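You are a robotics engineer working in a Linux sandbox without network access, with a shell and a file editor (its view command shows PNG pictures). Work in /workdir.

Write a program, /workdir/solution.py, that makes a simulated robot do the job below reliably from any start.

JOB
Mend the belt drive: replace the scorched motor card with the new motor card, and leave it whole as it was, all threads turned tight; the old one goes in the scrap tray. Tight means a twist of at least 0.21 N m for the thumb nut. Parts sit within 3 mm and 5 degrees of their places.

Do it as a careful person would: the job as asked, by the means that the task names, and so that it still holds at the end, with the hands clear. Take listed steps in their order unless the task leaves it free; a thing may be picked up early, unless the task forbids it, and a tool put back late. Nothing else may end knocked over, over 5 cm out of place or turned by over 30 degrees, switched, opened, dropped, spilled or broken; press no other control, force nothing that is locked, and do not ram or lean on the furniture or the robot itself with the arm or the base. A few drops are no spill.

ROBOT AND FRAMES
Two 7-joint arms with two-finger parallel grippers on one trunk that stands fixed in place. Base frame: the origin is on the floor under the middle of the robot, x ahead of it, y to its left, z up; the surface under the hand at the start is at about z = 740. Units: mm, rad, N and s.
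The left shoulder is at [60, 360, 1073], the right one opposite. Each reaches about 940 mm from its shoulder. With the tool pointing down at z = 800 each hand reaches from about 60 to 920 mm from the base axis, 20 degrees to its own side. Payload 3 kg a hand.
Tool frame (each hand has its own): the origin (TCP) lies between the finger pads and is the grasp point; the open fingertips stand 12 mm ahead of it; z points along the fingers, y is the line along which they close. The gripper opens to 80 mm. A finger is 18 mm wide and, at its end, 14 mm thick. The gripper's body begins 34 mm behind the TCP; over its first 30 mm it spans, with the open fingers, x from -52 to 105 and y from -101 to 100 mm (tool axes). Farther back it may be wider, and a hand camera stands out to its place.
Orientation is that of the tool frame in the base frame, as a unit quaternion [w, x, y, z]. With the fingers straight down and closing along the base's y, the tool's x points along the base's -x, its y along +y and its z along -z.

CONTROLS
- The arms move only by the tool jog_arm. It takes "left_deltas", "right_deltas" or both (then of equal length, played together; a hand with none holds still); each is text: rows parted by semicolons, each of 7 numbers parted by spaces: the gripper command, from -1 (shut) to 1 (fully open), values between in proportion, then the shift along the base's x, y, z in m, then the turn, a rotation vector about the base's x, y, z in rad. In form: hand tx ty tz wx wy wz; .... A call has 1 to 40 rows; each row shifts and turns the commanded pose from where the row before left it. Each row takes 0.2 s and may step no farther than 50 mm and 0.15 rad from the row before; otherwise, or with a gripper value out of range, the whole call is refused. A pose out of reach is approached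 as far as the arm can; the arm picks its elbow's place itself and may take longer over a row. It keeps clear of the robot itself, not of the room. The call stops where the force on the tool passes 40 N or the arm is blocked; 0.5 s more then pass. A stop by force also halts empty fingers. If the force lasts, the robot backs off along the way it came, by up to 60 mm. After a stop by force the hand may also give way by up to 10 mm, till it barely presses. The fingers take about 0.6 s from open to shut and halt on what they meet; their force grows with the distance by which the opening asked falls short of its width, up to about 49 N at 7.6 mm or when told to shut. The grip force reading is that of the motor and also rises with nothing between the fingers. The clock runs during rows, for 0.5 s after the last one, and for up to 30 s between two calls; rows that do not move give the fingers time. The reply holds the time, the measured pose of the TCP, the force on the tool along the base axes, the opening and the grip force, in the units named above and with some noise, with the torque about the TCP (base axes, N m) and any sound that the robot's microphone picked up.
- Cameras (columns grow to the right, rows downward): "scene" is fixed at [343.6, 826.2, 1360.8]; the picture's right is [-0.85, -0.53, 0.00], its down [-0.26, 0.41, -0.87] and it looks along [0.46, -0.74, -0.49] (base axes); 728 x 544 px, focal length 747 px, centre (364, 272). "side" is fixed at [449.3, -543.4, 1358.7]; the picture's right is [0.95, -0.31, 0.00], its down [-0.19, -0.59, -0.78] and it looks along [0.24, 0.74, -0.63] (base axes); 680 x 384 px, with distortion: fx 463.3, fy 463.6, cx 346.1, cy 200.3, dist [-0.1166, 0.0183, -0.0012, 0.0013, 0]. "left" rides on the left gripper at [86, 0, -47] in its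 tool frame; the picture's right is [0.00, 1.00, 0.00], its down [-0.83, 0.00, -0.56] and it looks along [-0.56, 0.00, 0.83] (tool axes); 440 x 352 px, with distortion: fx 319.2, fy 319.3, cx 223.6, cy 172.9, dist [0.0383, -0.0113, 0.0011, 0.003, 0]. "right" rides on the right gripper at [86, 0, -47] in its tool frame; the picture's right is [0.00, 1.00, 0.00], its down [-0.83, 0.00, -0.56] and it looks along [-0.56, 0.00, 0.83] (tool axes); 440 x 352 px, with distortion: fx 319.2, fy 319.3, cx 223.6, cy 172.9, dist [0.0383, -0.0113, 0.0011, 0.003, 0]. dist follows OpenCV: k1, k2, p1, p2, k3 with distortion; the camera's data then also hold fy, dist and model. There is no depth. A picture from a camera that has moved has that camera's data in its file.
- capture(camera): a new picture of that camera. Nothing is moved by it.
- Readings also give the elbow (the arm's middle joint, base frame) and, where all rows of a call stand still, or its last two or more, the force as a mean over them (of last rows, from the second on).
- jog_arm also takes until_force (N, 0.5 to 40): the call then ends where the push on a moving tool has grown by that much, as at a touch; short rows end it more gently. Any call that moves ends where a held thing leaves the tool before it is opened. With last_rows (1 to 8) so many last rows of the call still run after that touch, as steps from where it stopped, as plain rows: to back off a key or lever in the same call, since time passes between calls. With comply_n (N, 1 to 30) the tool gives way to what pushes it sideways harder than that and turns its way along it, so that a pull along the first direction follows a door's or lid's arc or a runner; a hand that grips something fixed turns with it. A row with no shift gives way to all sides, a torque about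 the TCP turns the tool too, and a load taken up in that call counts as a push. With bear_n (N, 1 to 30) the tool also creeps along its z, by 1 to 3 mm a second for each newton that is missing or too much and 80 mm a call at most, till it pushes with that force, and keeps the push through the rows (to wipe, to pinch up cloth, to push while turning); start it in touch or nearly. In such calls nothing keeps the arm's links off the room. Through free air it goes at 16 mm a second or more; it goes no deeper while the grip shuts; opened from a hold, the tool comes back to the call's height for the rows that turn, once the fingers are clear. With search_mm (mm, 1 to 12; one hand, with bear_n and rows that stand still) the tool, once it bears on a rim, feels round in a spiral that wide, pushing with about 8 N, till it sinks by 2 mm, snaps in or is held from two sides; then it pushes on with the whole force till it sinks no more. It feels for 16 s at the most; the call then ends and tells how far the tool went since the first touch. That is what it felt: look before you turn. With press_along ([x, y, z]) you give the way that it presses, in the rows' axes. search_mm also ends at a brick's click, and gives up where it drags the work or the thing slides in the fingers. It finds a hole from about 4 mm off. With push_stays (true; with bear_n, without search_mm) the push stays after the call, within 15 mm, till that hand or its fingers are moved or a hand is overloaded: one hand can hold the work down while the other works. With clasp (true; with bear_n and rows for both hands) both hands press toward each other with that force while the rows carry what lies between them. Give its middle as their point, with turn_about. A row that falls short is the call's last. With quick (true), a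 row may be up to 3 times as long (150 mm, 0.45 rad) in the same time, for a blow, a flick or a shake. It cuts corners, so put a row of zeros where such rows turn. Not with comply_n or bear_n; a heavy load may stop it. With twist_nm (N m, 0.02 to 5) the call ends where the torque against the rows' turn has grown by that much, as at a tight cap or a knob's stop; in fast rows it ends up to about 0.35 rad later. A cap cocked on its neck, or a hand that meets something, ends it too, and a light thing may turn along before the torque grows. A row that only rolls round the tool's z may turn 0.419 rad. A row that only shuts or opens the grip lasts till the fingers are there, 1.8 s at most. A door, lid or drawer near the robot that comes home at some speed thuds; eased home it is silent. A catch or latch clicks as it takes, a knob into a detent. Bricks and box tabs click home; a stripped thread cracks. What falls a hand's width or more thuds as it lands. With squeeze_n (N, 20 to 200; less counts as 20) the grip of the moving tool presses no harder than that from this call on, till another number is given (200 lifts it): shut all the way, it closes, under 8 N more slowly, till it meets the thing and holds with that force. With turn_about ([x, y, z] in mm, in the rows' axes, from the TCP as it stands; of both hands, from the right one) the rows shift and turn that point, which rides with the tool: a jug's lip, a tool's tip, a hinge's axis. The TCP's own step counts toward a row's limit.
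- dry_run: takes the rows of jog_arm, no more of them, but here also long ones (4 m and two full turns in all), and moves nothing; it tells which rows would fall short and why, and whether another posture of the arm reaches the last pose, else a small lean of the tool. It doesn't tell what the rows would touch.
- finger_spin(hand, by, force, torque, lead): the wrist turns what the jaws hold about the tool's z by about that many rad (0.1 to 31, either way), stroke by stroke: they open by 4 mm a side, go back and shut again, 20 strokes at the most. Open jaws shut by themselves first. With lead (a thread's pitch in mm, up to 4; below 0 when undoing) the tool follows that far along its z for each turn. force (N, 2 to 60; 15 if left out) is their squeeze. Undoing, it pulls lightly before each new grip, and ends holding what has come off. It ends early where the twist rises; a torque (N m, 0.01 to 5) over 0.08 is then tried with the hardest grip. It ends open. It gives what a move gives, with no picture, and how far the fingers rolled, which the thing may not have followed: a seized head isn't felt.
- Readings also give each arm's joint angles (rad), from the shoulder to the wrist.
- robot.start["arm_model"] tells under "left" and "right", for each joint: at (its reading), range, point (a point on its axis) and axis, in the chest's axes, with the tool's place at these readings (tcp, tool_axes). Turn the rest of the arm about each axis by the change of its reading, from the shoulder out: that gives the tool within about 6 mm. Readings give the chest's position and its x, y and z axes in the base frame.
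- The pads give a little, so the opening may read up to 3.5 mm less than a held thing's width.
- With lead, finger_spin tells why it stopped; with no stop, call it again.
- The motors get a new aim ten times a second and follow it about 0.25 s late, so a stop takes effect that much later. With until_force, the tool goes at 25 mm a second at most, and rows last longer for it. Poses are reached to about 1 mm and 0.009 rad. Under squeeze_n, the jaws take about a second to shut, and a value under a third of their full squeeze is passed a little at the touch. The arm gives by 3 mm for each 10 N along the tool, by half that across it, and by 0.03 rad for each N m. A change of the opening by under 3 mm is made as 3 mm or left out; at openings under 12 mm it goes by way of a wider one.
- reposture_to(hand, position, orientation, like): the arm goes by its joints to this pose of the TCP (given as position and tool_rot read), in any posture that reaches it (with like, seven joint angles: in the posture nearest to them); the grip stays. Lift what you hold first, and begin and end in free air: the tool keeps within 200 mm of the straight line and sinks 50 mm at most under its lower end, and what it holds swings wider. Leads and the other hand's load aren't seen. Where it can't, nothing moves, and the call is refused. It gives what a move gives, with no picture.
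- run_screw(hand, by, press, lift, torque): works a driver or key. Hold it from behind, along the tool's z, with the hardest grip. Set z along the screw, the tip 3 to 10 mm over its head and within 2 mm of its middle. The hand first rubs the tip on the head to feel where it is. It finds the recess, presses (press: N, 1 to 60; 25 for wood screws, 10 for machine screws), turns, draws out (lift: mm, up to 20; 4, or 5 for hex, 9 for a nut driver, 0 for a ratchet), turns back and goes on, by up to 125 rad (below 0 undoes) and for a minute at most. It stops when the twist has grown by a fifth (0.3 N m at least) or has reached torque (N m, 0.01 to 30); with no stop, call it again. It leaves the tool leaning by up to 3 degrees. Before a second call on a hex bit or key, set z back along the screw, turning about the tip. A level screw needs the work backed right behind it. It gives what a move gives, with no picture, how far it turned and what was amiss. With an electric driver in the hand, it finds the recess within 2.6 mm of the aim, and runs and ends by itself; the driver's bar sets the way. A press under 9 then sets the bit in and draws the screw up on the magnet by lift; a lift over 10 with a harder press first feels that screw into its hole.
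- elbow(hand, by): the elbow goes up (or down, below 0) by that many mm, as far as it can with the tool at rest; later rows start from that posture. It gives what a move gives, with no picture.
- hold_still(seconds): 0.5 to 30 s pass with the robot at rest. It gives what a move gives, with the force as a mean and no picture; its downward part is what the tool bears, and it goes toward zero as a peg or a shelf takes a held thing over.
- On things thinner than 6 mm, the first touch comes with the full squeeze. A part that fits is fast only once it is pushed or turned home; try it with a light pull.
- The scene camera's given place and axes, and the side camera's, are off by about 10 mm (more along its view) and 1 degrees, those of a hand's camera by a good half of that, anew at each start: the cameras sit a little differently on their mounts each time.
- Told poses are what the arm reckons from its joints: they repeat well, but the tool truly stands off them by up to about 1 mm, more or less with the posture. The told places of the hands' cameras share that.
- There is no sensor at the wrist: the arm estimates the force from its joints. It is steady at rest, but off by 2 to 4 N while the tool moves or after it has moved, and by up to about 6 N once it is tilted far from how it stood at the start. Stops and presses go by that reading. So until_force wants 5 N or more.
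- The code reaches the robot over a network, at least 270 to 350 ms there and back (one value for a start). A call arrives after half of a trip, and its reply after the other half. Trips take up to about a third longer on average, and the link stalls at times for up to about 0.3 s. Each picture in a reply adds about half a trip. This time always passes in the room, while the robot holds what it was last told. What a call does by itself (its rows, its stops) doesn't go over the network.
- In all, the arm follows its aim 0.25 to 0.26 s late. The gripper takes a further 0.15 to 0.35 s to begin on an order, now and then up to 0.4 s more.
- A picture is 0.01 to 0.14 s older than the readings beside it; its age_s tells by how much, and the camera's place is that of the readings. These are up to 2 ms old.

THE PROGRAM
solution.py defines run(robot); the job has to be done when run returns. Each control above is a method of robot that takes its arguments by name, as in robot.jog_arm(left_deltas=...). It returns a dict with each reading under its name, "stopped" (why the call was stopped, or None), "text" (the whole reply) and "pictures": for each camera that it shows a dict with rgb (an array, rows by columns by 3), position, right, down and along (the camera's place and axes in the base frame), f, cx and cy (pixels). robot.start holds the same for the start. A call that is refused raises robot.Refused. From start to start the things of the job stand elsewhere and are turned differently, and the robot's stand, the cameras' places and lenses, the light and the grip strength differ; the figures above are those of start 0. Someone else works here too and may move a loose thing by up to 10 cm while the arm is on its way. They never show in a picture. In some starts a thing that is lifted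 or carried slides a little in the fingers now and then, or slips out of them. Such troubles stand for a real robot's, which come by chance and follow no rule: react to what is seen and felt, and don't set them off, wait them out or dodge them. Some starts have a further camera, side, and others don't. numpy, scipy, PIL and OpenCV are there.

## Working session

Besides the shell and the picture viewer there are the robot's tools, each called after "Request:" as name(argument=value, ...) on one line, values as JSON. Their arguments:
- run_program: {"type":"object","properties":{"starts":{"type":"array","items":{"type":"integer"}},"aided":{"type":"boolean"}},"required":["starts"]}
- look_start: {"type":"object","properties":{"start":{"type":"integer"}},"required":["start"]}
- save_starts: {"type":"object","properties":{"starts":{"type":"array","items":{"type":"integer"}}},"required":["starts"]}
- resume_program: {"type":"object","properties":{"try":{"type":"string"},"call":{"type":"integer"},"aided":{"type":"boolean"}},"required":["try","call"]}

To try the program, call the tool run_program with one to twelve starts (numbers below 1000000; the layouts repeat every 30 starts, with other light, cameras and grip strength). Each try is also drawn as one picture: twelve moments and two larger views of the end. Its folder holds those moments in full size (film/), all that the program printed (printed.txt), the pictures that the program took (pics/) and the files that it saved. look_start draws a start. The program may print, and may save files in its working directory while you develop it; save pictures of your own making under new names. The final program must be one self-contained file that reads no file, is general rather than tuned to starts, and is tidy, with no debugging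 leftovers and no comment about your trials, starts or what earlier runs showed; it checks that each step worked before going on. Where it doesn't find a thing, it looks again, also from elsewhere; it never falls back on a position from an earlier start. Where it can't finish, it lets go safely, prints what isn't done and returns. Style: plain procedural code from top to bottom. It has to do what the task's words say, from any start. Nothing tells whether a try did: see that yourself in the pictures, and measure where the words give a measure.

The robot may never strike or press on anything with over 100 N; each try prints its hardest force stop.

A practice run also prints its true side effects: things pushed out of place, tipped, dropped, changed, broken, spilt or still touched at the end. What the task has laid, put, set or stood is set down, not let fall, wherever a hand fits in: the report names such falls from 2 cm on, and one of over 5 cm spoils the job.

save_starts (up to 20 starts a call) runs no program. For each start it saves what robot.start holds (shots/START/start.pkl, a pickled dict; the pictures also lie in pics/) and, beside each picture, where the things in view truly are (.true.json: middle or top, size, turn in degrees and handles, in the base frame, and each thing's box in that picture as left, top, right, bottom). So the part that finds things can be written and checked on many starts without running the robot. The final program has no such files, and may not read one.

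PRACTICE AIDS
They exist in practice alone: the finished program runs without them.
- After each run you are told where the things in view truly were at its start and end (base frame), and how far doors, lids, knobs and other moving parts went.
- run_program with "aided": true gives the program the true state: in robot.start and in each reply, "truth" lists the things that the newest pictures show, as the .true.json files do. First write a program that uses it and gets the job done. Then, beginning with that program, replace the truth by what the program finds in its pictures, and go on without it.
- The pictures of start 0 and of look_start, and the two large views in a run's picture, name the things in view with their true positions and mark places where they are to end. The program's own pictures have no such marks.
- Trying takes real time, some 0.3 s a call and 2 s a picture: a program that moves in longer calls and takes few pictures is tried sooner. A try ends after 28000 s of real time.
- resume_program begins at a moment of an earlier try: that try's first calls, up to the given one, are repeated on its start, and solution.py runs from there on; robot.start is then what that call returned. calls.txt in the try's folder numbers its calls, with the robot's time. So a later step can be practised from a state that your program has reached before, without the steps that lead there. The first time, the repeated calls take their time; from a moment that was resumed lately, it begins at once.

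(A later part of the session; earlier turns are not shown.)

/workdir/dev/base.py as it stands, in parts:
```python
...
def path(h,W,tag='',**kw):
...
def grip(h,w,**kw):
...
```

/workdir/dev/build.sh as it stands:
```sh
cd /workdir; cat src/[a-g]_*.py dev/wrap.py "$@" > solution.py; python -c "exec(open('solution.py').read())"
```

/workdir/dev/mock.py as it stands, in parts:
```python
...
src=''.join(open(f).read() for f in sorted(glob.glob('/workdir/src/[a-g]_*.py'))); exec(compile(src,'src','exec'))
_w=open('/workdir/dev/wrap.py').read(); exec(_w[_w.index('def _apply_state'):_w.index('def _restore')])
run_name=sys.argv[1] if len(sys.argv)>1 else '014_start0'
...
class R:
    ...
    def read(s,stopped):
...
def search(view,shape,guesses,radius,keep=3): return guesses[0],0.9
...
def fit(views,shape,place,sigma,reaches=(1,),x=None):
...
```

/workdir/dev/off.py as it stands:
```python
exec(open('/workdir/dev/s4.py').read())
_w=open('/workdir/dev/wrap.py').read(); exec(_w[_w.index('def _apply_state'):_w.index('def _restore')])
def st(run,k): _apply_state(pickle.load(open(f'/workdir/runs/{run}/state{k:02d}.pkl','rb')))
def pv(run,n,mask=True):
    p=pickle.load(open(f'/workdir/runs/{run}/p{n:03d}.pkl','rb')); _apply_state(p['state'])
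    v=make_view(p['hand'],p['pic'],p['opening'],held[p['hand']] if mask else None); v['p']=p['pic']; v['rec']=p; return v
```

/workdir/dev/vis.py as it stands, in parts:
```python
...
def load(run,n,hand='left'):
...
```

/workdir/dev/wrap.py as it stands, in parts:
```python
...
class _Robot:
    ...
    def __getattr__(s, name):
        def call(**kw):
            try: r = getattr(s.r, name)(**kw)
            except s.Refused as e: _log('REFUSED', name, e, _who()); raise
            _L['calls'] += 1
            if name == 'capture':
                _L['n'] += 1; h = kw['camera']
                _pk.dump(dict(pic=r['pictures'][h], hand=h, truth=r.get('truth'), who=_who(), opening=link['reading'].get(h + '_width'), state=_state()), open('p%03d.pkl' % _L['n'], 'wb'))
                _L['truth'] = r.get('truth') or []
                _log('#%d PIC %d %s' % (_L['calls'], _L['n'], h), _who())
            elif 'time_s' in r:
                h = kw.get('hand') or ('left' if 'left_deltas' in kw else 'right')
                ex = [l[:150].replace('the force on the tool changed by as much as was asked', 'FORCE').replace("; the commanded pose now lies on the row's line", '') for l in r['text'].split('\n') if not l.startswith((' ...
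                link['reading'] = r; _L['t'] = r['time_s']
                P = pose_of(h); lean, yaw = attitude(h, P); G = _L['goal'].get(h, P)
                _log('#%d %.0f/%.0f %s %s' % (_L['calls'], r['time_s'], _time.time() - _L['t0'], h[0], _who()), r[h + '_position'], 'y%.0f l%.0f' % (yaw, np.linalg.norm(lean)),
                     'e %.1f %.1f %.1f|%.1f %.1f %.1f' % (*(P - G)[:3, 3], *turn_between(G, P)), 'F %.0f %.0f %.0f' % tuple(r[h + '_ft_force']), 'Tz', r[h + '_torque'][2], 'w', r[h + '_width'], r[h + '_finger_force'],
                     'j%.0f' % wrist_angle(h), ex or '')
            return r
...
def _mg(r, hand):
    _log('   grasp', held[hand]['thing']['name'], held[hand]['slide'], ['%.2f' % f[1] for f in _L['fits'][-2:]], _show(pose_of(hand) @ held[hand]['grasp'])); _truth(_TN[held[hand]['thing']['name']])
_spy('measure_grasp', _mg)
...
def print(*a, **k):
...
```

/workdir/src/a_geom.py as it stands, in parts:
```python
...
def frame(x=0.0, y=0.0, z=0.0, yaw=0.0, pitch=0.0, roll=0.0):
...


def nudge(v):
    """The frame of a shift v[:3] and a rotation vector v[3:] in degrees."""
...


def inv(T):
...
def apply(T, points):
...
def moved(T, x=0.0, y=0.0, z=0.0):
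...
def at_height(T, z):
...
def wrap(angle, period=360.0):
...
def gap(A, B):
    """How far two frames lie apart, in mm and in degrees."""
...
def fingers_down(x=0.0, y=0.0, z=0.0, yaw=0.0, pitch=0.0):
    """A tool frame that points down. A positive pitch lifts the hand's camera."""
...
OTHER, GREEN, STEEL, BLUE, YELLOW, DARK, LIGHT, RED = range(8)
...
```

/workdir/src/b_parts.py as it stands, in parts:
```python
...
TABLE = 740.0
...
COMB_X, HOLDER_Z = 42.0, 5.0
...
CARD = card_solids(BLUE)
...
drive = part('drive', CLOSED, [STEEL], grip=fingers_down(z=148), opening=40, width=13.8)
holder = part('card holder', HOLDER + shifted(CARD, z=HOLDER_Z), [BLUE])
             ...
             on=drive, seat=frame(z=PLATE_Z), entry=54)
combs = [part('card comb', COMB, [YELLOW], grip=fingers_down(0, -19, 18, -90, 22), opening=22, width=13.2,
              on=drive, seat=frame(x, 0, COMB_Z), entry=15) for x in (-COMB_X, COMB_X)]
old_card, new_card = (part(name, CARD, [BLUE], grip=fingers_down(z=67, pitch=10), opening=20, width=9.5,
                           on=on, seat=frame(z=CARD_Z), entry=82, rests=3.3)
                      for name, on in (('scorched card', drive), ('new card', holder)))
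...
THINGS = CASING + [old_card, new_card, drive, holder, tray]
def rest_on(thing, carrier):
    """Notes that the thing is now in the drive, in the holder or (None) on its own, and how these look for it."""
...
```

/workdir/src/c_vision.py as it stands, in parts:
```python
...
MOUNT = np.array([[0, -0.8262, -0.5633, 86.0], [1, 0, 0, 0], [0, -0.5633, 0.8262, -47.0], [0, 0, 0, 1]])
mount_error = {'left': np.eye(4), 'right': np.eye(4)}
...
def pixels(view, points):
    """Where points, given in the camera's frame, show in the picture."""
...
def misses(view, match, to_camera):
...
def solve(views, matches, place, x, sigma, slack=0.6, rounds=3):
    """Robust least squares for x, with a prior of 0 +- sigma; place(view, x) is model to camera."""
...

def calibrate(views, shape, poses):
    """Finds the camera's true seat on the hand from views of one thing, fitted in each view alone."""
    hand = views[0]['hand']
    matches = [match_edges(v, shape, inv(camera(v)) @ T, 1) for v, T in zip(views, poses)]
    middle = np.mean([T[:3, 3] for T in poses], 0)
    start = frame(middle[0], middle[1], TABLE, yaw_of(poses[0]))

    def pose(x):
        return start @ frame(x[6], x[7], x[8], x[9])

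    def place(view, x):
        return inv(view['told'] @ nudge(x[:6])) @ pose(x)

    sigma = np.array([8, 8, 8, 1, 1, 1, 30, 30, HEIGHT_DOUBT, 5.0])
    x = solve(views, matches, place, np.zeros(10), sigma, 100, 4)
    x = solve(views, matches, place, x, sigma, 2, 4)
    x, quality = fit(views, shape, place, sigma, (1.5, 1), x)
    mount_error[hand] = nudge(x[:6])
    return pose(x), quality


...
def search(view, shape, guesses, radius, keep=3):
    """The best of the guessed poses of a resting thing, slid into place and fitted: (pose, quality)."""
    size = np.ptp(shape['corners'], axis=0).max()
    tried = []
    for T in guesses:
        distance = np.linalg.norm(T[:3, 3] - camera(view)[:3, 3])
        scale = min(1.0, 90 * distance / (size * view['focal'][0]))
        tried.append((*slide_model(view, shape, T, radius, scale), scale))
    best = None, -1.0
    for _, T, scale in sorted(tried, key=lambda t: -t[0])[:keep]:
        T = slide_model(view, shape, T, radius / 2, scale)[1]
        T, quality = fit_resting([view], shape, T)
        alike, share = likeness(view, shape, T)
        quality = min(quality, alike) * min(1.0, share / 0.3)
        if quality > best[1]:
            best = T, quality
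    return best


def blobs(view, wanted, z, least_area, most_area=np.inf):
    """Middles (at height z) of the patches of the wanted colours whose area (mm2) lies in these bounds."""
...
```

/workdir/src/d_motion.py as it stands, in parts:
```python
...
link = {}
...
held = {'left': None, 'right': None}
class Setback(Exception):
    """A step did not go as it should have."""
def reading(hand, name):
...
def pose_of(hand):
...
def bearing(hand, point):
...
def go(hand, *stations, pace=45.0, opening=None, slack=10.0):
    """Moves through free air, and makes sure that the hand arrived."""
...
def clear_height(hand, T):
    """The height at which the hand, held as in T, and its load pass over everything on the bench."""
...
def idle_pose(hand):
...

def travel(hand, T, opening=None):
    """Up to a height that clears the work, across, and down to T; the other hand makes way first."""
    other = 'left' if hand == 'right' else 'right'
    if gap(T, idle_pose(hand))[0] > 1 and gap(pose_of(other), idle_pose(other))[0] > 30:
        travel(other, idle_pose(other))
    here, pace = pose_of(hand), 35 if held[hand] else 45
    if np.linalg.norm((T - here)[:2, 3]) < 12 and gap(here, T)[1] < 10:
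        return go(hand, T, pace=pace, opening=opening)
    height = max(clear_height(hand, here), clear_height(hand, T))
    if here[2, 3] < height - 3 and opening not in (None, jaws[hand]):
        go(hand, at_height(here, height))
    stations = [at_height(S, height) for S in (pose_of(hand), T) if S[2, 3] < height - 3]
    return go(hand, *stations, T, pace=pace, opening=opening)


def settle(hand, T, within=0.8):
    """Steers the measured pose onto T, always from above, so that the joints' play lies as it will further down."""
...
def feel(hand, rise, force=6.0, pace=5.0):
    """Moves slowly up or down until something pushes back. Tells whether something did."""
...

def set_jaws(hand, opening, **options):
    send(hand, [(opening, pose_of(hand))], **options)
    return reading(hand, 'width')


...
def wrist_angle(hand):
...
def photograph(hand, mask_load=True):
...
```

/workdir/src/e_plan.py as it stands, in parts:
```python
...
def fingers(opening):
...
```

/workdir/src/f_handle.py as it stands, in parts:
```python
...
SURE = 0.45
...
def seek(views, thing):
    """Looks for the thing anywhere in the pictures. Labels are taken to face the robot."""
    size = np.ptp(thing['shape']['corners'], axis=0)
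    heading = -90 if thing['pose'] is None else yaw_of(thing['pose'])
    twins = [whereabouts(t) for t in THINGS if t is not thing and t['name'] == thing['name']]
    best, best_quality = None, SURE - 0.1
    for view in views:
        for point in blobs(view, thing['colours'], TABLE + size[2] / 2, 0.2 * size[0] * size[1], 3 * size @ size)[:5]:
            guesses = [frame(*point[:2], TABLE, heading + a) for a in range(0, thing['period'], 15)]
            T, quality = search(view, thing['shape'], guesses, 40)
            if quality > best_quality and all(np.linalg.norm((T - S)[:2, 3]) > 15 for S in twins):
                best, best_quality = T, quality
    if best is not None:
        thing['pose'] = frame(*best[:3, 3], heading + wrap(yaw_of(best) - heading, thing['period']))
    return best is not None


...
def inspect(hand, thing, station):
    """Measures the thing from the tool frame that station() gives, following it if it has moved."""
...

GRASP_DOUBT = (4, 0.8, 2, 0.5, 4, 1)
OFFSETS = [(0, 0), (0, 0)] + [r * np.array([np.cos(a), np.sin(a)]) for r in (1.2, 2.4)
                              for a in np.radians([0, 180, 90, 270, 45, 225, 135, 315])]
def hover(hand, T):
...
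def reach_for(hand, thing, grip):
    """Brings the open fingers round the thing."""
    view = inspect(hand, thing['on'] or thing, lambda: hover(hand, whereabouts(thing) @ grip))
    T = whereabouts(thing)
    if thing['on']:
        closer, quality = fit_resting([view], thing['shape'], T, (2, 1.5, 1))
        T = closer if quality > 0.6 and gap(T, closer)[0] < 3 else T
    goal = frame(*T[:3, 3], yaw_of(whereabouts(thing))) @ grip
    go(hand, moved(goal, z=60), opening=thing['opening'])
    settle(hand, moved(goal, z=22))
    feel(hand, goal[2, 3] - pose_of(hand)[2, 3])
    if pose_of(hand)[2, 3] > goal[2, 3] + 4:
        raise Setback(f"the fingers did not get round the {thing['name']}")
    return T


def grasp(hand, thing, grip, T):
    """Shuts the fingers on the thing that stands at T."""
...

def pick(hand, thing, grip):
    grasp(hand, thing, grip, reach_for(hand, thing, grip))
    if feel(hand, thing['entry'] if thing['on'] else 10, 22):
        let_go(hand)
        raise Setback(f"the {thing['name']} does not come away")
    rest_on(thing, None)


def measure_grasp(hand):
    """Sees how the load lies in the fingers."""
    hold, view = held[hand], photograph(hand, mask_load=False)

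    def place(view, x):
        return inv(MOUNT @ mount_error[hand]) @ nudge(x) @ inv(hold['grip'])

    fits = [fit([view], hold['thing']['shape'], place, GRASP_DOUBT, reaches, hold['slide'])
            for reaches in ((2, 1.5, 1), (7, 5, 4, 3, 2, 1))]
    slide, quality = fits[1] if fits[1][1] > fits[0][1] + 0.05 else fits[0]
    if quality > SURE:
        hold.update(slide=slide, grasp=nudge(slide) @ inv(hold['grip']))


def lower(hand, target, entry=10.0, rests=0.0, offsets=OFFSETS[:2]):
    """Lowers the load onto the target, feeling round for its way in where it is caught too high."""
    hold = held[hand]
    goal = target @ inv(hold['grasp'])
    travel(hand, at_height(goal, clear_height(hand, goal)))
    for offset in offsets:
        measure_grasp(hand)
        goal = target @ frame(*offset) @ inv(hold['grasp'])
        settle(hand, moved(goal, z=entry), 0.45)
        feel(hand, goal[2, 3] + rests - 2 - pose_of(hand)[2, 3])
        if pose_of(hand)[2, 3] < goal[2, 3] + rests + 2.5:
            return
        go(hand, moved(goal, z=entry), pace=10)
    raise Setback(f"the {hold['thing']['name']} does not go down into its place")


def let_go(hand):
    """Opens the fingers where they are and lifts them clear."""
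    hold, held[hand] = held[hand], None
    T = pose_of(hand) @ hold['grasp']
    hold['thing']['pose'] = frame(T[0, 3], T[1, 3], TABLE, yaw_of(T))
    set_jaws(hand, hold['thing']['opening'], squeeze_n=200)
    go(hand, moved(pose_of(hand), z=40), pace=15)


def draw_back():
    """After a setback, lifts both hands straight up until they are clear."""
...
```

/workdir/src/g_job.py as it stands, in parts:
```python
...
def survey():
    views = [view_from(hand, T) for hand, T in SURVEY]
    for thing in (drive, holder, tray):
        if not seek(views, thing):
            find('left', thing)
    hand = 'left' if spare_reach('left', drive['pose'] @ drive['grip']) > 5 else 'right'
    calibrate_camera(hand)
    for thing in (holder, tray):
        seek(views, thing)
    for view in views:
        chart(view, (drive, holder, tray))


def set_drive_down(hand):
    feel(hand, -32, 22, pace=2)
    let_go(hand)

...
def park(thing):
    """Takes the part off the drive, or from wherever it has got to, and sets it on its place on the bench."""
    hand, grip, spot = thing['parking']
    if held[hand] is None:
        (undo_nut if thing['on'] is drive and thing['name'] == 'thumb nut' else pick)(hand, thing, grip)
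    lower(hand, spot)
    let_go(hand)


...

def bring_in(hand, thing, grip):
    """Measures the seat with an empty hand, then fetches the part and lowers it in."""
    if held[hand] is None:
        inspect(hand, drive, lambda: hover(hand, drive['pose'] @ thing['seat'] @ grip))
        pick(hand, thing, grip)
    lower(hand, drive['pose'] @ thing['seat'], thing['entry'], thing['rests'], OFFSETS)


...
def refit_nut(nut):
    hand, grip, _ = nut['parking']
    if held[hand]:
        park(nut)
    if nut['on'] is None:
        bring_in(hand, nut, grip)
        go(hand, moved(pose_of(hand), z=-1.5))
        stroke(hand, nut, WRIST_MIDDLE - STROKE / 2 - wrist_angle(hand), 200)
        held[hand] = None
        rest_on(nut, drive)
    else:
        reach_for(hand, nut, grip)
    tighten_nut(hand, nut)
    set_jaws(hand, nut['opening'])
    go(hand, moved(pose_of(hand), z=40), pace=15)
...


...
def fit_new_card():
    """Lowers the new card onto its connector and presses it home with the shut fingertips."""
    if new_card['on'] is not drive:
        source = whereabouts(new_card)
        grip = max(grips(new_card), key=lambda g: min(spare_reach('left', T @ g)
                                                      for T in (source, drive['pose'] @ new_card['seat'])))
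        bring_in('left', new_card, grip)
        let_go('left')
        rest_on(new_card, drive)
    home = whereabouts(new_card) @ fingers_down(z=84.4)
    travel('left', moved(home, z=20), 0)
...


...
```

```bash
cd /workdir && cp -r src dev/src_bak2 && python - <<'E'
import re
p='src/c_vision.py'; s=open(p).read()
s=s.replace('''def calibrate(views, shape, poses):''','''def match_card_ends(view, to_camera):
    """Matches the foot's corner and the tab's shoulder of a card that is seen edge-on, or gives None."""
    points = np.array([[68.5, 0, 0], [16, 0, 57.4]]) * [np.sign(inv(to_camera)[0, 3]), 1, 1]
    uv = pixels(view, apply(to_camera, points))
    rows, columns = np.indices(view['colours'].shape)
    corridor = np.abs(columns - np.interp(rows, uv[:, 1], uv[:, 0])) < 26
    blue = ((view['colours'] == BLUE) & corridor).sum(1)
    bluish = (np.isin(view['colours'], (BLUE, STEEL)) & corridor).sum(1)
    tip, shoulder = np.round(uv[:, 1]).astype(int)
    corners = [r for r in range(max(tip - 40, 4), tip + 40) if bluish[r:r + 12].min() > 1 and not bluish[r - 4:r - 2].any()]
    steps = [(blue[r:r + 4].mean() - blue[r - 4:r].mean(), r) for r in range(shoulder - 60, shoulder + 20)]
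    if not corners or max(steps)[0] < 10:
        return None
    uv[:, 1] = corners[0] - 1.5, max(steps)[1] - 0.5
    return dict(points=points, across=np.array([[0, 1], [0, 1]]), target=uv, weight=np.full(2, 4), span=np.full(2, 99))


def calibrate(views, shape, poses):''')
open(p,'w').write(s)
E
cat > /tmp/a.py <<'E'
exec(open('/workdir/dev/off.py').read())
import os
for run in sorted(glob.glob('/workdir/runs/016_start*')):
    r=os.path.basename(run)
    for f in sorted(glob.glob(run+'/p*.pkl')):
        p=pickle.load(open(f,'rb')); hold=p['state']['held'][p['hand']]
        if not hold or THINGS[hold['thing']]['shape']['solids'] is not CARD: continue
        v=pv(r,int(f[-7:-4]),False); h=v['hand']; hold=held[h]
        def place(view,x): return inv(MOUNT@mount_error[h])@nudge(x)@inv(hold['grip'])
        m=match_card_ends(v,place(v,np.zeros(6)))
        if m is None: print(r,f[-8:-4],'none'); continue
        x=solve([v],[m],place,np.zeros(6),np.array([1,.01,6,.01,1,.01]))
        T=v['tool']@nudge(x)@inv(hold['grip']); c=apply(T,[0,0,36.3])
        t=min([t for t in p['truth'] if 'card' in t['name'] and 'centre' in t and 'motor' in t['name']],key=lambda t:np.linalg.norm(np.array(t['centre'])-c))
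        print(r,f[-8:-4],h[0],misses(v,m,place(v,np.zeros(6))).round(1),x[[0,2,4]].round(1),'err(card axes)',(T[:3,:3].T@(c-t['centre'])).round(1),'tilt',t['tilt'],'%.1f'%np.degrees(np.arccos(T[2,2])),'w',p['opening'])
E
head -5 dev/vis.py; python /tmp/a.py
```

```text
import pickle,glob,sys,time,json
for f in sorted(glob.glob('/workdir/src/[a-g]_*.py')): exec(compile(open(f).read(),f,'exec'))
np.set_printoptions(precision=2,suppress=True,linewidth=200)
def load(run,n,hand='left'):
    p=pickle.load(open(f'/workdir/runs/{run}/s_{n}.pkl','rb')); v=make_view(hand,p,p['last'][hand+'_width']); v['p']=p; return v
016_start0 p031 l [-2.7 -3.1] [-0.3 -0.8 -0.4] err(card axes) [-0.6 -0.3  1.2] tilt 10 10.4 w 9.2
016_start0 p032 l [-2.7 -3.1] [-0.3 -0.8 -0.4] err(card axes) [-0.5 -0.3  1.3] tilt 10 10.4 w 9.2
016_start0 p036 l [ 0.3 -1.1] [ 0.1 -0.4  0.1] err(card axes) [0.1 0.4 0.2] tilt 1 0.6 w 9.5
016_start0 p037 l [-1.7 -1.1] [-0.2 -0.2 -0.3] err(card axes) [ 0.6  0.6 -0.7] tilt 0 0.7 w 9.5
016_start0 p038 l [-1.7 -0.1] [-0.2  0.1 -0.3] err(card axes) [ 0.7 -0.3 -0.6] tilt 1 0.7 w 9.5
016_start0 p039 l [ 1.3 -0.1] [ 0.2 -0.2  0.3] err(card axes) [ 0.6  0.7 -0.8] tilt 0 0.9 w 9.5
016_start0 p040 l [ 0.3 -0.1] [ 0.  -0.1  0.1] err(card axes) [ 1.   1.  -0.5] tilt 1 1.8 w 9.5
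016_start0 p041 l [-0.7 -1.1] [-0.1 -0.3 -0.1] err(card axes) [ 0.5  1.1 -0.8] tilt 1 1.4 w 9.5
016_start0 p042 l [-0.7 -1.1] [-0.1 -0.3 -0.1] err(card axes) [-0.   0.2 -0.2] tilt 2 1.8 w 9.5
016_start0 p043 l [ 3.3 -0.1] [ 0.4 -0.4  0.6] err(card axes) [ 0.4  0.2 -0.9] tilt 1 1.3 w 9.5
016_start0 p044 l [ 1.3 -0.1] [ 0.2 -0.2  0.3] err(card axes) [ 0.1 -0.3 -0.5] tilt 1 1.3 w 9.5
016_start0 p045 l [ 0.3 -0.1] [ 0.  -0.1  0.1] err(card axes) [ 0.4 -0.3  0. ] tilt 1 1.1 w 9.5
016_start0 p046 l [ 2.3 -0.1] [ 0.3 -0.3  0.4] err(card axes) [ 0.6  0.2 -0.7] tilt 1 1.3 w 9.5
016_start0 p047 l [12.3 -0.1] [ 1.6 -1.3  2.3] err(card axes) [0.3 0.  1.1] tilt 1 0.6 w 9.5
016_start0 p048 l [ 6.3 -1.1] [ 0.9 -1.1  1.2] err(card axes) [1.3 0.3 0.6] tilt 2 0.8 w 9.5
016_start0 p049 l [ 7.3 -0.1] [ 1.  -0.8  1.4] err(card axes) [0.9 0.8 0.4] tilt 2 0.6 w 9.5
016_start0 p050 l [10.3 -1.1] [ 1.4 -1.5  1.9] err(card axes) [-0.3  0.2  0.8] tilt 1 0.9 w 9.5
016_start0 p051 l [10.3 -0.1] [ 1.4 -1.1  1.9] err(card axes) [ 0.2 -0.1 -0.1] tilt 1 0.7 w 9.5
016_start0 p052 l [ 8.3 -0.1] [ 1.1 -0.9  1.5] err(card axes) [0.4 0.1 1. ] tilt 2 0.5 w 9.5
016_start0 p053 l [ 2.3 -0.1] [ 0.3 -0.3  0.4] err(card axes) [ 1.6 -0.  -0.6] tilt 2 0.7 w 9.5
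016_start41 p032 r [ 3.1 33.8] [-0.6 14.4 -1.6] err(card axes) [ 0.5 -0.3  2.8] tilt 1 1.6 w 8.5
016_start41 p033 r [ 3.1 32.8] [-0.6 13.9 -1.5] err(card axes) [ 0.4 -0.4  3.2] tilt 1 1.6 w 8.5
016_start59 p033 r [-0.7  0.8] [-0.1  0.3 -0.2] err(card axes) [1.3 0.1 0. ] tilt 1 0.6 w 9.4
016_start59 p034 r [-0.7  0.8] [-0.1  0.3 -0.2] err(card axes) [ 1.1  0.  -0. ] tilt 1 0.6 w 9.4
016_start59 p044 l [ 0.5 -2.5] [ 0.1 -0.8  0.2] err(card axes) [-0.4 -0.2  0.5] tilt 1 0.9 w 9.4
```

```bash
cd /workdir && python - <<'E'
def sub(p, a, b, n=1):
    s=open(p).read(); assert s.count(a)>=1,(p,a); assert n!=1 or s.count(a)==1,(p,a,s.count(a)); open(p,'w').write(s.replace(a,b))
# parts
sub('src/b_parts.py','fingers_down(0, -19, 18, -90, 22)','fingers_down(0, -19, 23, -90, 22)')
# recognition quality
sub('src/c_vision.py','quality = min(quality, alike) * min(1.0, share / 0.3)','quality = np.sqrt(quality * max(alike, 0)) * min(1.0, share / 0.3)')
# sink, posture
sub('src/d_motion.py','''def set_jaws(hand''','''def sink(hand, z, slack):
    """Feels gently down to the height z. Tells whether the hand came within slack of it."""
    for pace in (1.6, 0.8):
        feel(hand, z - pose_of(hand)[2, 3], pace=pace)
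        if pose_of(hand)[2, 3] < z + slack:
            return True
    return False


def set_jaws(hand''')
sub('src/d_motion.py','''def travel(hand, T, opening=None):
    """Up to a height that clears the work, across, and down to T; the other hand makes way first."""
    other = 'left' if hand == 'right' else 'right'
    if gap(T, idle_pose(hand))[0] > 1 and gap(pose_of(other), idle_pose(other))[0] > 30:
        travel(other, idle_pose(other))
''','''def unwind(hand):
    """High over the bench, brings the arm back to its plain posture."""
    here = pose_of(hand)
    go(hand, at_height(here, max(here[2, 3], 1020)), slack=60)
    T = idle_pose(hand)
    x, y, z, w = Rotation.from_matrix(T[:3, :3]).as_quat().tolist()
    side = float(np.radians(bearing(hand, T[:3, 3])))
    link['reading'] = link['robot'].reposture_to(hand=hand, position=T[:3, 3].tolist(), orientation=[w, x, y, z],
                                                 like=[side, -0.4, 0, 2.3, 0, 1.2, side])


def travel(hand, T, opening=None):
    """Up to a height that clears the work, across, and down to T; the other hand makes way first."""
    other = 'left' if hand == 'right' else 'right'
    if gap(T, idle_pose(hand))[0] > 1 and gap(pose_of(other), idle_pose(other))[0] > 30:
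        travel(other, idle_pose(other))
    if abs(reading(hand, 'joint angles')[2]) > 1.3 and not held[hand]:
        unwind(hand)
''')
p='src/f_handle.py'
sub(p,'''    for view in views:
        for point in blobs(view, thing['colours'], TABLE + size[2] / 2, 0.2 * size[0] * size[1], 3 * size @ size)[:5]:
            guesses = [frame(*point[:2], TABLE, heading + a) for a in range(0, thing['period'], 15)]
            T, quality = search(view, thing['shape'], guesses, 40)
''','''    for view in views:
        patches = blobs(view, thing['colours'], TABLE + size[2] / 2, 0.2 * size[0] * size[1], 3 * size @ size)
        places = [(point, 40) for point in patches[:5]] + ([] if thing['pose'] is None else [(thing['pose'][:3, 3], 110)])
        for point, radius in places:
            guesses = [frame(*point[:2], TABLE, heading + a) for a in range(0, thing['period'], 15)]
            T, quality = search(view, thing['shape'], guesses, radius)
''')
sub(p,'best, best_quality = None, SURE - 0.1','best, best_quality = None, SURE - 0.05')
sub(p,'''    feel(hand, goal[2, 3] - pose_of(hand)[2, 3])
    if pose_of(hand)[2, 3] > goal[2, 3] + 4:
''','''    if not sink(hand, goal[2, 3], 3):
''')
s=open(p).read()
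a=s.index('def pick('); b=s.index('def let_go(')
s=s[:a]+'''def measure_grasp(hand):
    """Sees how the load lies in the fingers."""
    hold, view = held[hand], photograph(hand, mask_load=False)
    thing, slide = hold['thing'], hold['slide']

    def place(view, x):
        return inv(MOUNT @ mount_error[hand]) @ nudge(x) @ inv(hold['grip'])

    if thing['shape']['solids'] is CARD:
        match = match_card_ends(view, place(view, np.zeros(6)))
        if match:
            slide = solve([view], [match], place, slide, np.array([1, 0.01, 10, 0.01, 1, 0.01]))
    else:
        doubt, best = (4, 0.8, 4, 0.5, 1 if thing['name'] == 'thumb nut' else 4, 1), SURE - 0.05
        down = np.r_[-pose_of(hand)[2, :3], 0, 0, 0]
        for sunk, reaches in [(0, (2, 1.5, 1))] + [(sunk, (5, 4, 3, 2, 1)) for sunk in (0, 6, 12)]:
            x, quality = fit([view], thing['shape'], place, doubt, reaches, hold['slide'] + sunk * down)
            if quality > best + 0.05:
                slide, best = x, quality
    hold.update(slide=slide, grasp=nudge(slide) @ inv(hold['grip']))


def pick(hand, thing, grip):
    """Lifts the thing clear. If it slides in the fingers meanwhile, it is put back for a better grip."""
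    T, carrier = reach_for(hand, thing, grip), thing['on']
    grasp(hand, thing, grip, T)
    if feel(hand, thing['entry'] if carrier else 10, 22):
        let_go(hand)
        raise Setback(f"the {thing['name']} does not come away")
    rest_on(thing, None)
    go(hand, at_height(pose_of(hand), clear_height(hand, pose_of(hand))), pace=20)
    measure_grasp(hand)
    if held[hand]['slide'][2] > 6:
        put(hand, T, carrier)
        raise Setback(f"the {thing['name']} slid in the fingers")


def lower(hand, target, carrier=None):
    """Lowers the load onto the target, feeling round for its way in where it is caught too high."""
    hold = held[hand]
    entry = hold['thing']['entry'] if carrier is drive else 25 if carrier else 15
    rests = hold['thing']['rests'] if carrier is drive else 0
    goal = target @ inv(hold['grasp'])
    travel(hand, at_height(goal, clear_height(hand, goal)))
    for offset in OFFSETS if carrier else OFFSETS[:2]:
        measure_grasp(hand)
        goal = target @ frame(*offset) @ inv(hold['grasp'])
        settle(hand, moved(goal, z=entry), 0.45 if carrier else 3)
        if sink(hand, goal[2, 3] + rests - 2, 4.5):
            return
        go(hand, moved(goal, z=entry), pace=10)
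    raise Setback(f"the {hold['thing']['name']} does not go down into its place")


def put(hand, target, carrier=None):
    thing = held[hand]['thing']
    lower(hand, target, carrier)
    rest_on(thing, carrier)
    let_go(hand)


'''+s[b:]
s=s.replace('GRASP_DOUBT = (4, 0.8, 2, 0.5, 4, 1)\n','')
open(p,'w').write(s)
p='src/g_job.py'
sub(p,'''    lower(hand, spot)
    let_go(hand)
''','''    put(hand, spot)
''')
sub(p,'''def bring_in(hand, thing, grip):
    """Measures the seat with an empty hand, then fetches the part and lowers it in."""
    if held[hand] is None:
        inspect(hand, drive, lambda: hover(hand, drive['pose'] @ thing['seat'] @ grip))
        pick(hand, thing, grip)
    lower(hand, drive['pose'] @ thing['seat'], thing['entry'], thing['rests'], OFFSETS)
''','''def fetch(hand, thing, grip):
    """Measures the part's seat with an empty hand, then picks the part up. Returns the seat."""
    inspect(hand, drive, lambda: hover(hand, drive['pose'] @ thing['seat'] @ grip))
    pick(hand, thing, grip)
    return drive['pose'] @ thing['seat']
''')
sub(p,'''        bring_in(hand, thing, grip)
        let_go(hand)
        rest_on(thing, drive)
''','''        put(hand, fetch(hand, thing, grip), drive)
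''')
sub(p,'''        bring_in(hand, nut, grip)
''','''        lower(hand, fetch(hand, nut, grip), drive)
''')
sub(p,'''    if new_card['on'] is not drive:
''','''    if held['left']:
        put('left', holder['pose'] @ frame(z=HOLDER_Z), holder)
    if new_card['on'] is not drive:
''')
sub(p,'''        bring_in('left', new_card, grip)
        let_go('left')
        rest_on(new_card, drive)
''','''        put('left', fetch('left', new_card, grip), drive)
''')
sub('dev/wrap.py',"""'j%.0f' % wrist_angle(h), ex or '')""","""'j%.0f %.0f %.0f %.0f' % tuple(np.degrees(r[h + '_joint angles'])[[0, 1, 2, 6]]), ex or '')""")
sub('dev/wrap.py',"""_L['fits'][-2:]""","""_L['fits'][-4:]""")
E
sh dev/build.sh && python dev/mock.py 014_start37 | grep -v "out of reach" | tail -40
```

```text
    0    0 survey 
    0    0 set_up 
   31   12 fetch_holder 
   54   22 allot_parking 
   54   22 park thumb nut
Trying again: the thumb nut slipped out of the fingers.
  154   56 park thumb nut
Trying again: the thumb nut slipped out of the fingers.
  257   91 park cover
  288  104 park air filter
  321  117 park fan plate
  358  130 park card comb
  389  143 park card comb
  421  156 scrap_old_card 
  466  170 fit_new_card 
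  526  191 refit card comb
  561  205 refit card comb
  595  219 refit fan plate
  636  233 refit air filter
  675  248 refit cover
  716  263 refit_nut thumb nut
  830  299 refit_nut thumb nut
  941  335 return_holder 
  961  341 <lambda> 
end 996.5000000000524 355
```

Request:
run_program(starts=[0,37,41,35,59,52,32,34], aided=true)

```text
start 0: the program ran to its end; ended at 1251 s after 483 calls; force stops 6, the hardest at 40 N; side effects: none; picture: runs/017_start0/film.png
truly, at the start (base frame, mm): drive chassis middle [739.0, 178.0, 810.0], turned -71.0 degrees; drive cover middle [739.0, 178.0, 842.0], turned -71.0 degrees; motor card middle [836.0, 451.0, 781.0], turned -102.0 degrees; thumb nut middle [714.0, 251.0, 878.0], turned -71.0 degrees; thumb nut middle [764.0, 106.0, 878.0], turned -71.0 degrees; scrap top [757.0, -99.0, 744.0], turned -90.0 degrees; scrap tray middle [757.0, -99.0, 752.0], turned -90.0 degrees
truly, at the end (base frame, mm): drive chassis middle [631.0, 108.0, 810.0], turned -91.0 degrees; drive cover middle [631.0, 108.0, 842.0], turned -91.0 degrees; motor card middle [631.0, 108.0, 791.0], turned -91.0 degrees; thumb nut middle [633.0, 185.0, 878.0], turned -91.0 degrees; thumb nut middle [629.0, 31.0, 878.0], turned -85.0 degrees; scorched motor card middle [774.0, -83.0, 747.0], turned -93.0 degrees; scrap top [757.0, -100.0, 744.0], turned -90.0 degrees; loupe middle [610.0, -680.0, 767.0], turned -90.0 degrees; swab tube middle [618.0, -750.0, 782.0], turned -90.0 degrees
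Trying again: the fingers caught on the nut.
Trying again: the fingers caught on the nut.
Trying again: the fingers caught on the nut.
Trying again: the fingers caught on the nut.
Giving up: the fingers caught on the nut. Not done: refit the thumb nut; put the card holder back; put the drive back.
sim 1251 real 2724 calls 483 pics 84

start 37: the program ran to its end; ended at 1201 s after 465 calls; force stops 3, the hardest at 40 N; side effects: none; picture: runs/017_start37/film.png
truly, at the start (base frame, mm): drive chassis middle [695.0, 168.0, 810.0], turned -135.0 degrees; drive cover middle [695.0, 168.0, 842.0], turned -135.0 degrees; motor card middle [909.0, 216.0, 781.0], turned -73.0 degrees; thumb nut middle [750.0, 223.0, 878.0], turned -135.0 degrees; thumb nut middle [641.0, 113.0, 878.0], turned -135.0 degrees; scrap top [788.0, -170.0, 744.0], turned -114.0 degrees; scrap tray middle [788.0, -170.0, 752.0], turned -114.0 degrees
truly, at the end (base frame, mm): drive chassis middle [623.0, 11.0, 810.0], turned -103.0 degrees; drive cover middle [622.0, 11.0, 842.0], turned -103.0 degrees; motor card middle [623.0, 11.0, 791.0], turned -103.0 degrees; thumb nut middle [582.0, -192.0, 748.0], turned 43.0 degrees; thumb nut middle [606.0, -64.0, 878.0], turned -95.0 degrees; scorched motor card middle [805.0, -179.0, 747.0], turned -115.0 degrees; scrap top [788.0, -170.0, 744.0], turned -114.0 degrees
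Trying again: the fingers missed the fan plate.
Trying again: the fingers caught on the nut.
Trying again: the fingers lost the nut.
Trying again: the fingers caught on the nut.
Trying again: the fingers caught on the nut.
Giving up: the fingers lost the nut. Not done: refit the thumb nut; refit the thumb nut; put the card holder back; put the drive back.
sim 1201 real 2545 calls 465 pics 84

start 41: the program ran to its end; ended at 310 s after 113 calls; force stops 4, the hardest at 56 N; side effects: none; picture: runs/017_start41/film.png
truly, at the start (base frame, mm): drive chassis middle [788.0, -49.0, 810.0], turned -152.0 degrees; drive cover middle [788.0, -49.0, 842.0], turned -152.0 degrees; motor card middle [875.0, 275.0, 781.0], turned -104.0 degrees; thumb nut middle [856.0, -14.0, 878.0], turned -152.0 degrees; thumb nut middle [720.0, -85.0, 878.0], turned -152.0 degrees; scrap top [805.0, -273.0, 744.0], turned -91.0 degrees
truly, at the end (base frame, mm): drive chassis middle [679.0, 40.0, 810.0], turned -90.0 degrees; drive cover middle [679.0, 39.0, 842.0], turned -90.0 degrees; motor card middle [826.0, 279.0, 781.0], turned -104.0 degrees; thumb nut middle [750.0, 456.0, 748.0], turned 42.0 degrees; thumb nut middle [693.0, -36.0, 884.0], turned 86.0 degrees; scrap top [805.0, -273.0, 744.0], turned -91.0 degrees
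Trying again: the thumb nut slipped out of the fingers.
Trying again: the left arm was stopped on its way.
Trying again: the left arm was stopped on its way.
Trying again: the left arm was stopped on its way.
Giving up: the left arm was stopped on its way. Not done: take off the thumb nut; take off the cover; take off the air filter; take off the fan plate; take off the card comb; take off the card comb; put the scorched card in the tray; fit the new card; refit the card comb; refit the card comb; refit the fan plate; refit the air filter; refit the cover; refit the thumb nut; refit the thumb nut; put the card holder back; put the drive back.
sim 310 real 718 calls 113 pics 17

start 35: the program ran to its end; ended at 776 s after 289 calls; force stops 3, the hardest at 40 N; side effects: none; picture: runs/017_start35/film.png
truly, at the start (base frame, mm): drive chassis middle [761.0, 95.0, 810.0], turned -52.0 degrees; drive cover middle [761.0, 95.0, 842.0], turned -52.0 degrees; motor card middle [754.0, 369.0, 781.0], turned -61.0 degrees; thumb nut middle [714.0, 155.0, 878.0], turned -52.0 degrees; thumb nut middle [809.0, 34.0, 878.0], turned -52.0 degrees; scrap top [733.0, -180.0, 744.0], turned -110.0 degrees; scrap tray middle [733.0, -180.0, 752.0], turned -110.0 degrees; card holder middle [754.0, 369.0, 752.0], turned -61.0 degrees
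truly, at the end (base frame, mm): drive chassis middle [625.0, 40.0, 810.0], turned -90.0 degrees; card comb middle [621.0, 517.0, 749.0], turned 44.0 degrees; card comb middle [757.0, 94.0, 749.0], turned -180.0 degrees; fan plate middle [621.0, 253.0, 750.0], turned -91.0 degrees; air filter middle [788.0, 492.0, 747.0], turned -136.0 degrees; drive cover middle [633.0, -395.0, 794.0], turned -90.0 degrees; speed card middle [655.0, 40.0, 791.0], turned -89.0 degrees; motor card middle [625.0, 39.0, 791.0], turned -90.0 degrees; brake card middle [595.0, 39.0, 791.0], turned -90.0 degrees; thumb nut middle [583.0, -179.0, 748.0], turned 43.0 degrees; thumb nut middle [580.0, 408.0, 748.0], turned 73.0 degrees; scorched motor card middle [755.0, -172.0, 747.0], turned -109.0 degrees; scrap top [733.0, -180.0, 744.0], turned -110.0 degrees
Trying again: the fingers missed the card comb.
Trying again: the left arm was stopped on its way.
Trying again: the left arm was stopped on its way.
Trying again: the left arm fell short.
Giving up: the left arm fell short. Not done: refit the card comb; refit the card comb; refit the fan plate; refit the air filter; refit the cover; refit the thumb nut; refit the thumb nut; put the card holder back; put the drive back.
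sim 776 real 1479 calls 289 pics 56

start 59: the program ran to its end; ended at 638 s after 251 calls; force stops 0; side effects: none; picture: runs/017_start59/film.png
truly, at the start (base frame, mm): drive chassis middle [750.0, 130.0, 810.0], turned -147.0 degrees; drive cover middle [750.0, 130.0, 842.0], turned -147.0 degrees; motor card middle [954.0, 237.0, 781.0], turned -116.0 degrees; thumb nut middle [815.0, 171.0, 878.0], turned -147.0 degrees; thumb nut middle [685.0, 88.0, 878.0], turned -147.0 degrees; scrap top [803.0, -217.0, 744.0], turned -129.0 degrees; scrap tray middle [803.0, -217.0, 752.0], turned -129.0 degrees
truly, at the end (base frame, mm): drive chassis middle [672.0, 20.0, 810.0], turned -90.0 degrees; card comb middle [644.0, -168.0, 749.0], turned 0.0 degrees; card comb middle [644.0, -336.0, 749.0], turned 0.0 degrees; fan plate middle [668.0, 455.0, 750.0], turned -90.0 degrees; air filter middle [645.0, -468.0, 747.0], turned 1.0 degrees; drive cover middle [680.0, 239.0, 794.0], turned -90.0 degrees; speed card middle [702.0, 20.0, 791.0], turned -90.0 degrees; motor card middle [838.0, 250.0, 781.0], turned -110.0 degrees; brake card middle [642.0, 20.0, 791.0], turned -90.0 degrees; thumb nut middle [788.0, 408.0, 748.0], turned -47.0 degrees; thumb nut middle [788.0, 481.0, 748.0], turned -17.0 degrees; scorched motor card middle [672.0, 20.0, 791.0], turned -90.0 degrees; scrap top [803.0, -217.0, 744.0], turned -129.0 degrees
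Trying again: the fingers did not get round the scorched card.
Trying again: the fingers did not get round the scorched card.
Trying again: the fingers did not get round the scorched card.
Trying again: the fingers did not get round the scorched card.
Giving up: the fingers did not get round the scorched card. Not done: put the scorched card in the tray; fit the new card; refit the card comb; refit the card comb; refit the fan plate; refit the air filter; refit the cover; refit the thumb nut; refit the thumb nut; put the card holder back; put the drive back.
sim 638 real 1227 calls 251 pics 41

start 52: the program ran to its end; ended at 1527 s after 629 calls; force stops 7, the hardest at 40 N; side effects: none; picture: runs/017_start52/film.png
truly, at the start (base frame, mm): drive chassis middle [822.0, 255.0, 810.0], turned -119.0 degrees; drive cover middle [822.0, 255.0, 842.0], turned -119.0 degrees; motor card middle [942.0, 483.0, 781.0], turned -65.0 degrees; thumb nut middle [860.0, 322.0, 878.0], turned -119.0 degrees; thumb nut middle [785.0, 188.0, 878.0], turned -119.0 degrees; scrap top [810.0, 24.0, 744.0], turned -166.0 degrees; scrap tray middle [810.0, 24.0, 752.0], turned -166.0 degrees
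truly, at the end (base frame, mm): drive chassis middle [821.0, 253.0, 810.0], turned -120.0 degrees; drive cover middle [820.0, 253.0, 842.0], turned -119.0 degrees; motor card middle [821.0, 252.0, 791.0], turned -120.0 degrees; thumb nut middle [859.0, 320.0, 878.0], turned -116.0 degrees; thumb nut middle [783.0, 186.0, 878.0], turned -116.0 degrees; scorched motor card middle [830.0, 8.0, 747.0], turned 16.0 degrees; scrap top [810.0, 24.0, 744.0], turned -166.0 degrees; loupe middle [660.0, -630.0, 767.0], turned -90.0 degrees
Trying again: the card holder is not back in its place.
Trying again: the card holder is not back in its place.
sim 1527 real 3152 calls 629 pics 115

start 32: the program ran to its end; ended at 1251 s after 509 calls; force stops 1, the hardest at 40 N; side effects: none; picture: runs/017_start32/film.png
truly, at the start (base frame, mm): drive chassis middle [737.0, -78.0, 810.0], turned -103.0 degrees; drive cover middle [737.0, -78.0, 842.0], turned -103.0 degrees; motor card middle [889.0, 346.0, 781.0], turned -103.0 degrees; thumb nut middle [754.0, -3.0, 878.0], turned -103.0 degrees; thumb nut middle [719.0, -153.0, 878.0], turned -103.0 degrees; scrap top [816.0, -338.0, 744.0], turned -76.0 degrees; scrap tray middle [816.0, -338.0, 752.0], turned -76.0 degrees; card holder middle [889.0, 346.0, 752.0], turned -103.0 degrees
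truly, at the end (base frame, mm): drive chassis middle [608.0, 50.0, 810.0], turned -109.0 degrees; drive cover middle [608.0, 51.0, 842.0], turned -109.0 degrees; motor card middle [608.0, 50.0, 791.0], turned -109.0 degrees; thumb nut middle [582.0, -180.0, 748.0], turned 45.0 degrees; thumb nut middle [582.0, -23.0, 878.0], turned -100.0 degrees; scorched motor card middle [834.0, -336.0, 747.0], turned -74.0 degrees; scrap top [816.0, -338.0, 744.0], turned -76.0 degrees
Trying again: the air filter slid in the fingers.
Trying again: the fingers caught on the nut.
Trying again: the fingers lost the nut.
Trying again: the fingers lost the nut.
Trying again: the fingers lost the nut.
Giving up: the fingers lost the nut. Not done: refit the thumb nut; refit the thumb nut; put the card holder back; put the drive back.
sim 1251 real 2661 calls 509 pics 91

start 34: the program ran to its end; ended at 780 s after 322 calls; force stops 1, the hardest at 40 N; side effects: none; picture: runs/017_start34/film.png
truly, at the start (base frame, mm): drive chassis middle [707.0, 110.0, 810.0], turned -82.0 degrees; drive cover middle [707.0, 110.0, 842.0], turned -82.0 degrees; motor card middle [746.0, 505.0, 781.0], turned -92.0 degrees; thumb nut middle [696.0, 186.0, 878.0], turned -82.0 degrees; thumb nut middle [717.0, 34.0, 878.0], turned -82.0 degrees; scrap top [870.0, -122.0, 744.0], turned -96.0 degrees
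truly, at the end (base frame, mm): drive chassis middle [626.0, 41.0, 810.0], turned -90.0 degrees; card comb middle [698.0, -124.0, 749.0], turned -91.0 degrees; card comb middle [627.0, -2.0, 814.0], turned -90.0 degrees; fan plate middle [620.0, 480.0, 750.0], turned -90.0 degrees; air filter middle [812.0, 349.0, 747.0], turned -91.0 degrees; drive cover middle [632.0, 264.0, 794.0], turned -90.0 degrees; speed card middle [657.0, 40.0, 791.0], turned -90.0 degrees; motor card middle [626.0, 40.0, 791.0], turned -90.0 degrees; brake card middle [596.0, 41.0, 791.0], turned -90.0 degrees; thumb nut middle [578.0, -180.0, 748.0], turned 44.0 degrees; thumb nut middle [583.0, 636.0, 748.0], turned 72.0 degrees; scorched motor card middle [890.0, -138.0, 747.0], turned -95.0 degrees; scrap top [870.0, -121.0, 744.0], turned -96.0 degrees; loupe middle [610.0, -630.0, 767.0], turned -90.0 degrees; swab tube middle [618.0, -700.0, 782.0], turned -90.0 degrees; air blower middle [683.0, -635.0, 801.0], turned -90.0 degrees
Trying again: the new card does not go home.
Trying again: the new card does not go home.
Trying again: the new card does not go home.
Trying again: the new card does not go home.
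Trying again: the fingers missed the card comb.
Trying again: the left arm fell short.
Trying again: the left arm fell short.
Trying again: the left arm fell short.
Giving up: the left arm was stopped on its way. Not done: refit the card comb; refit the fan plate; refit the air filter; refit the cover; refit the thumb nut; refit the thumb nut; put the card holder back; put the drive back.
sim 780 real 1518 calls 322 pics 60
```

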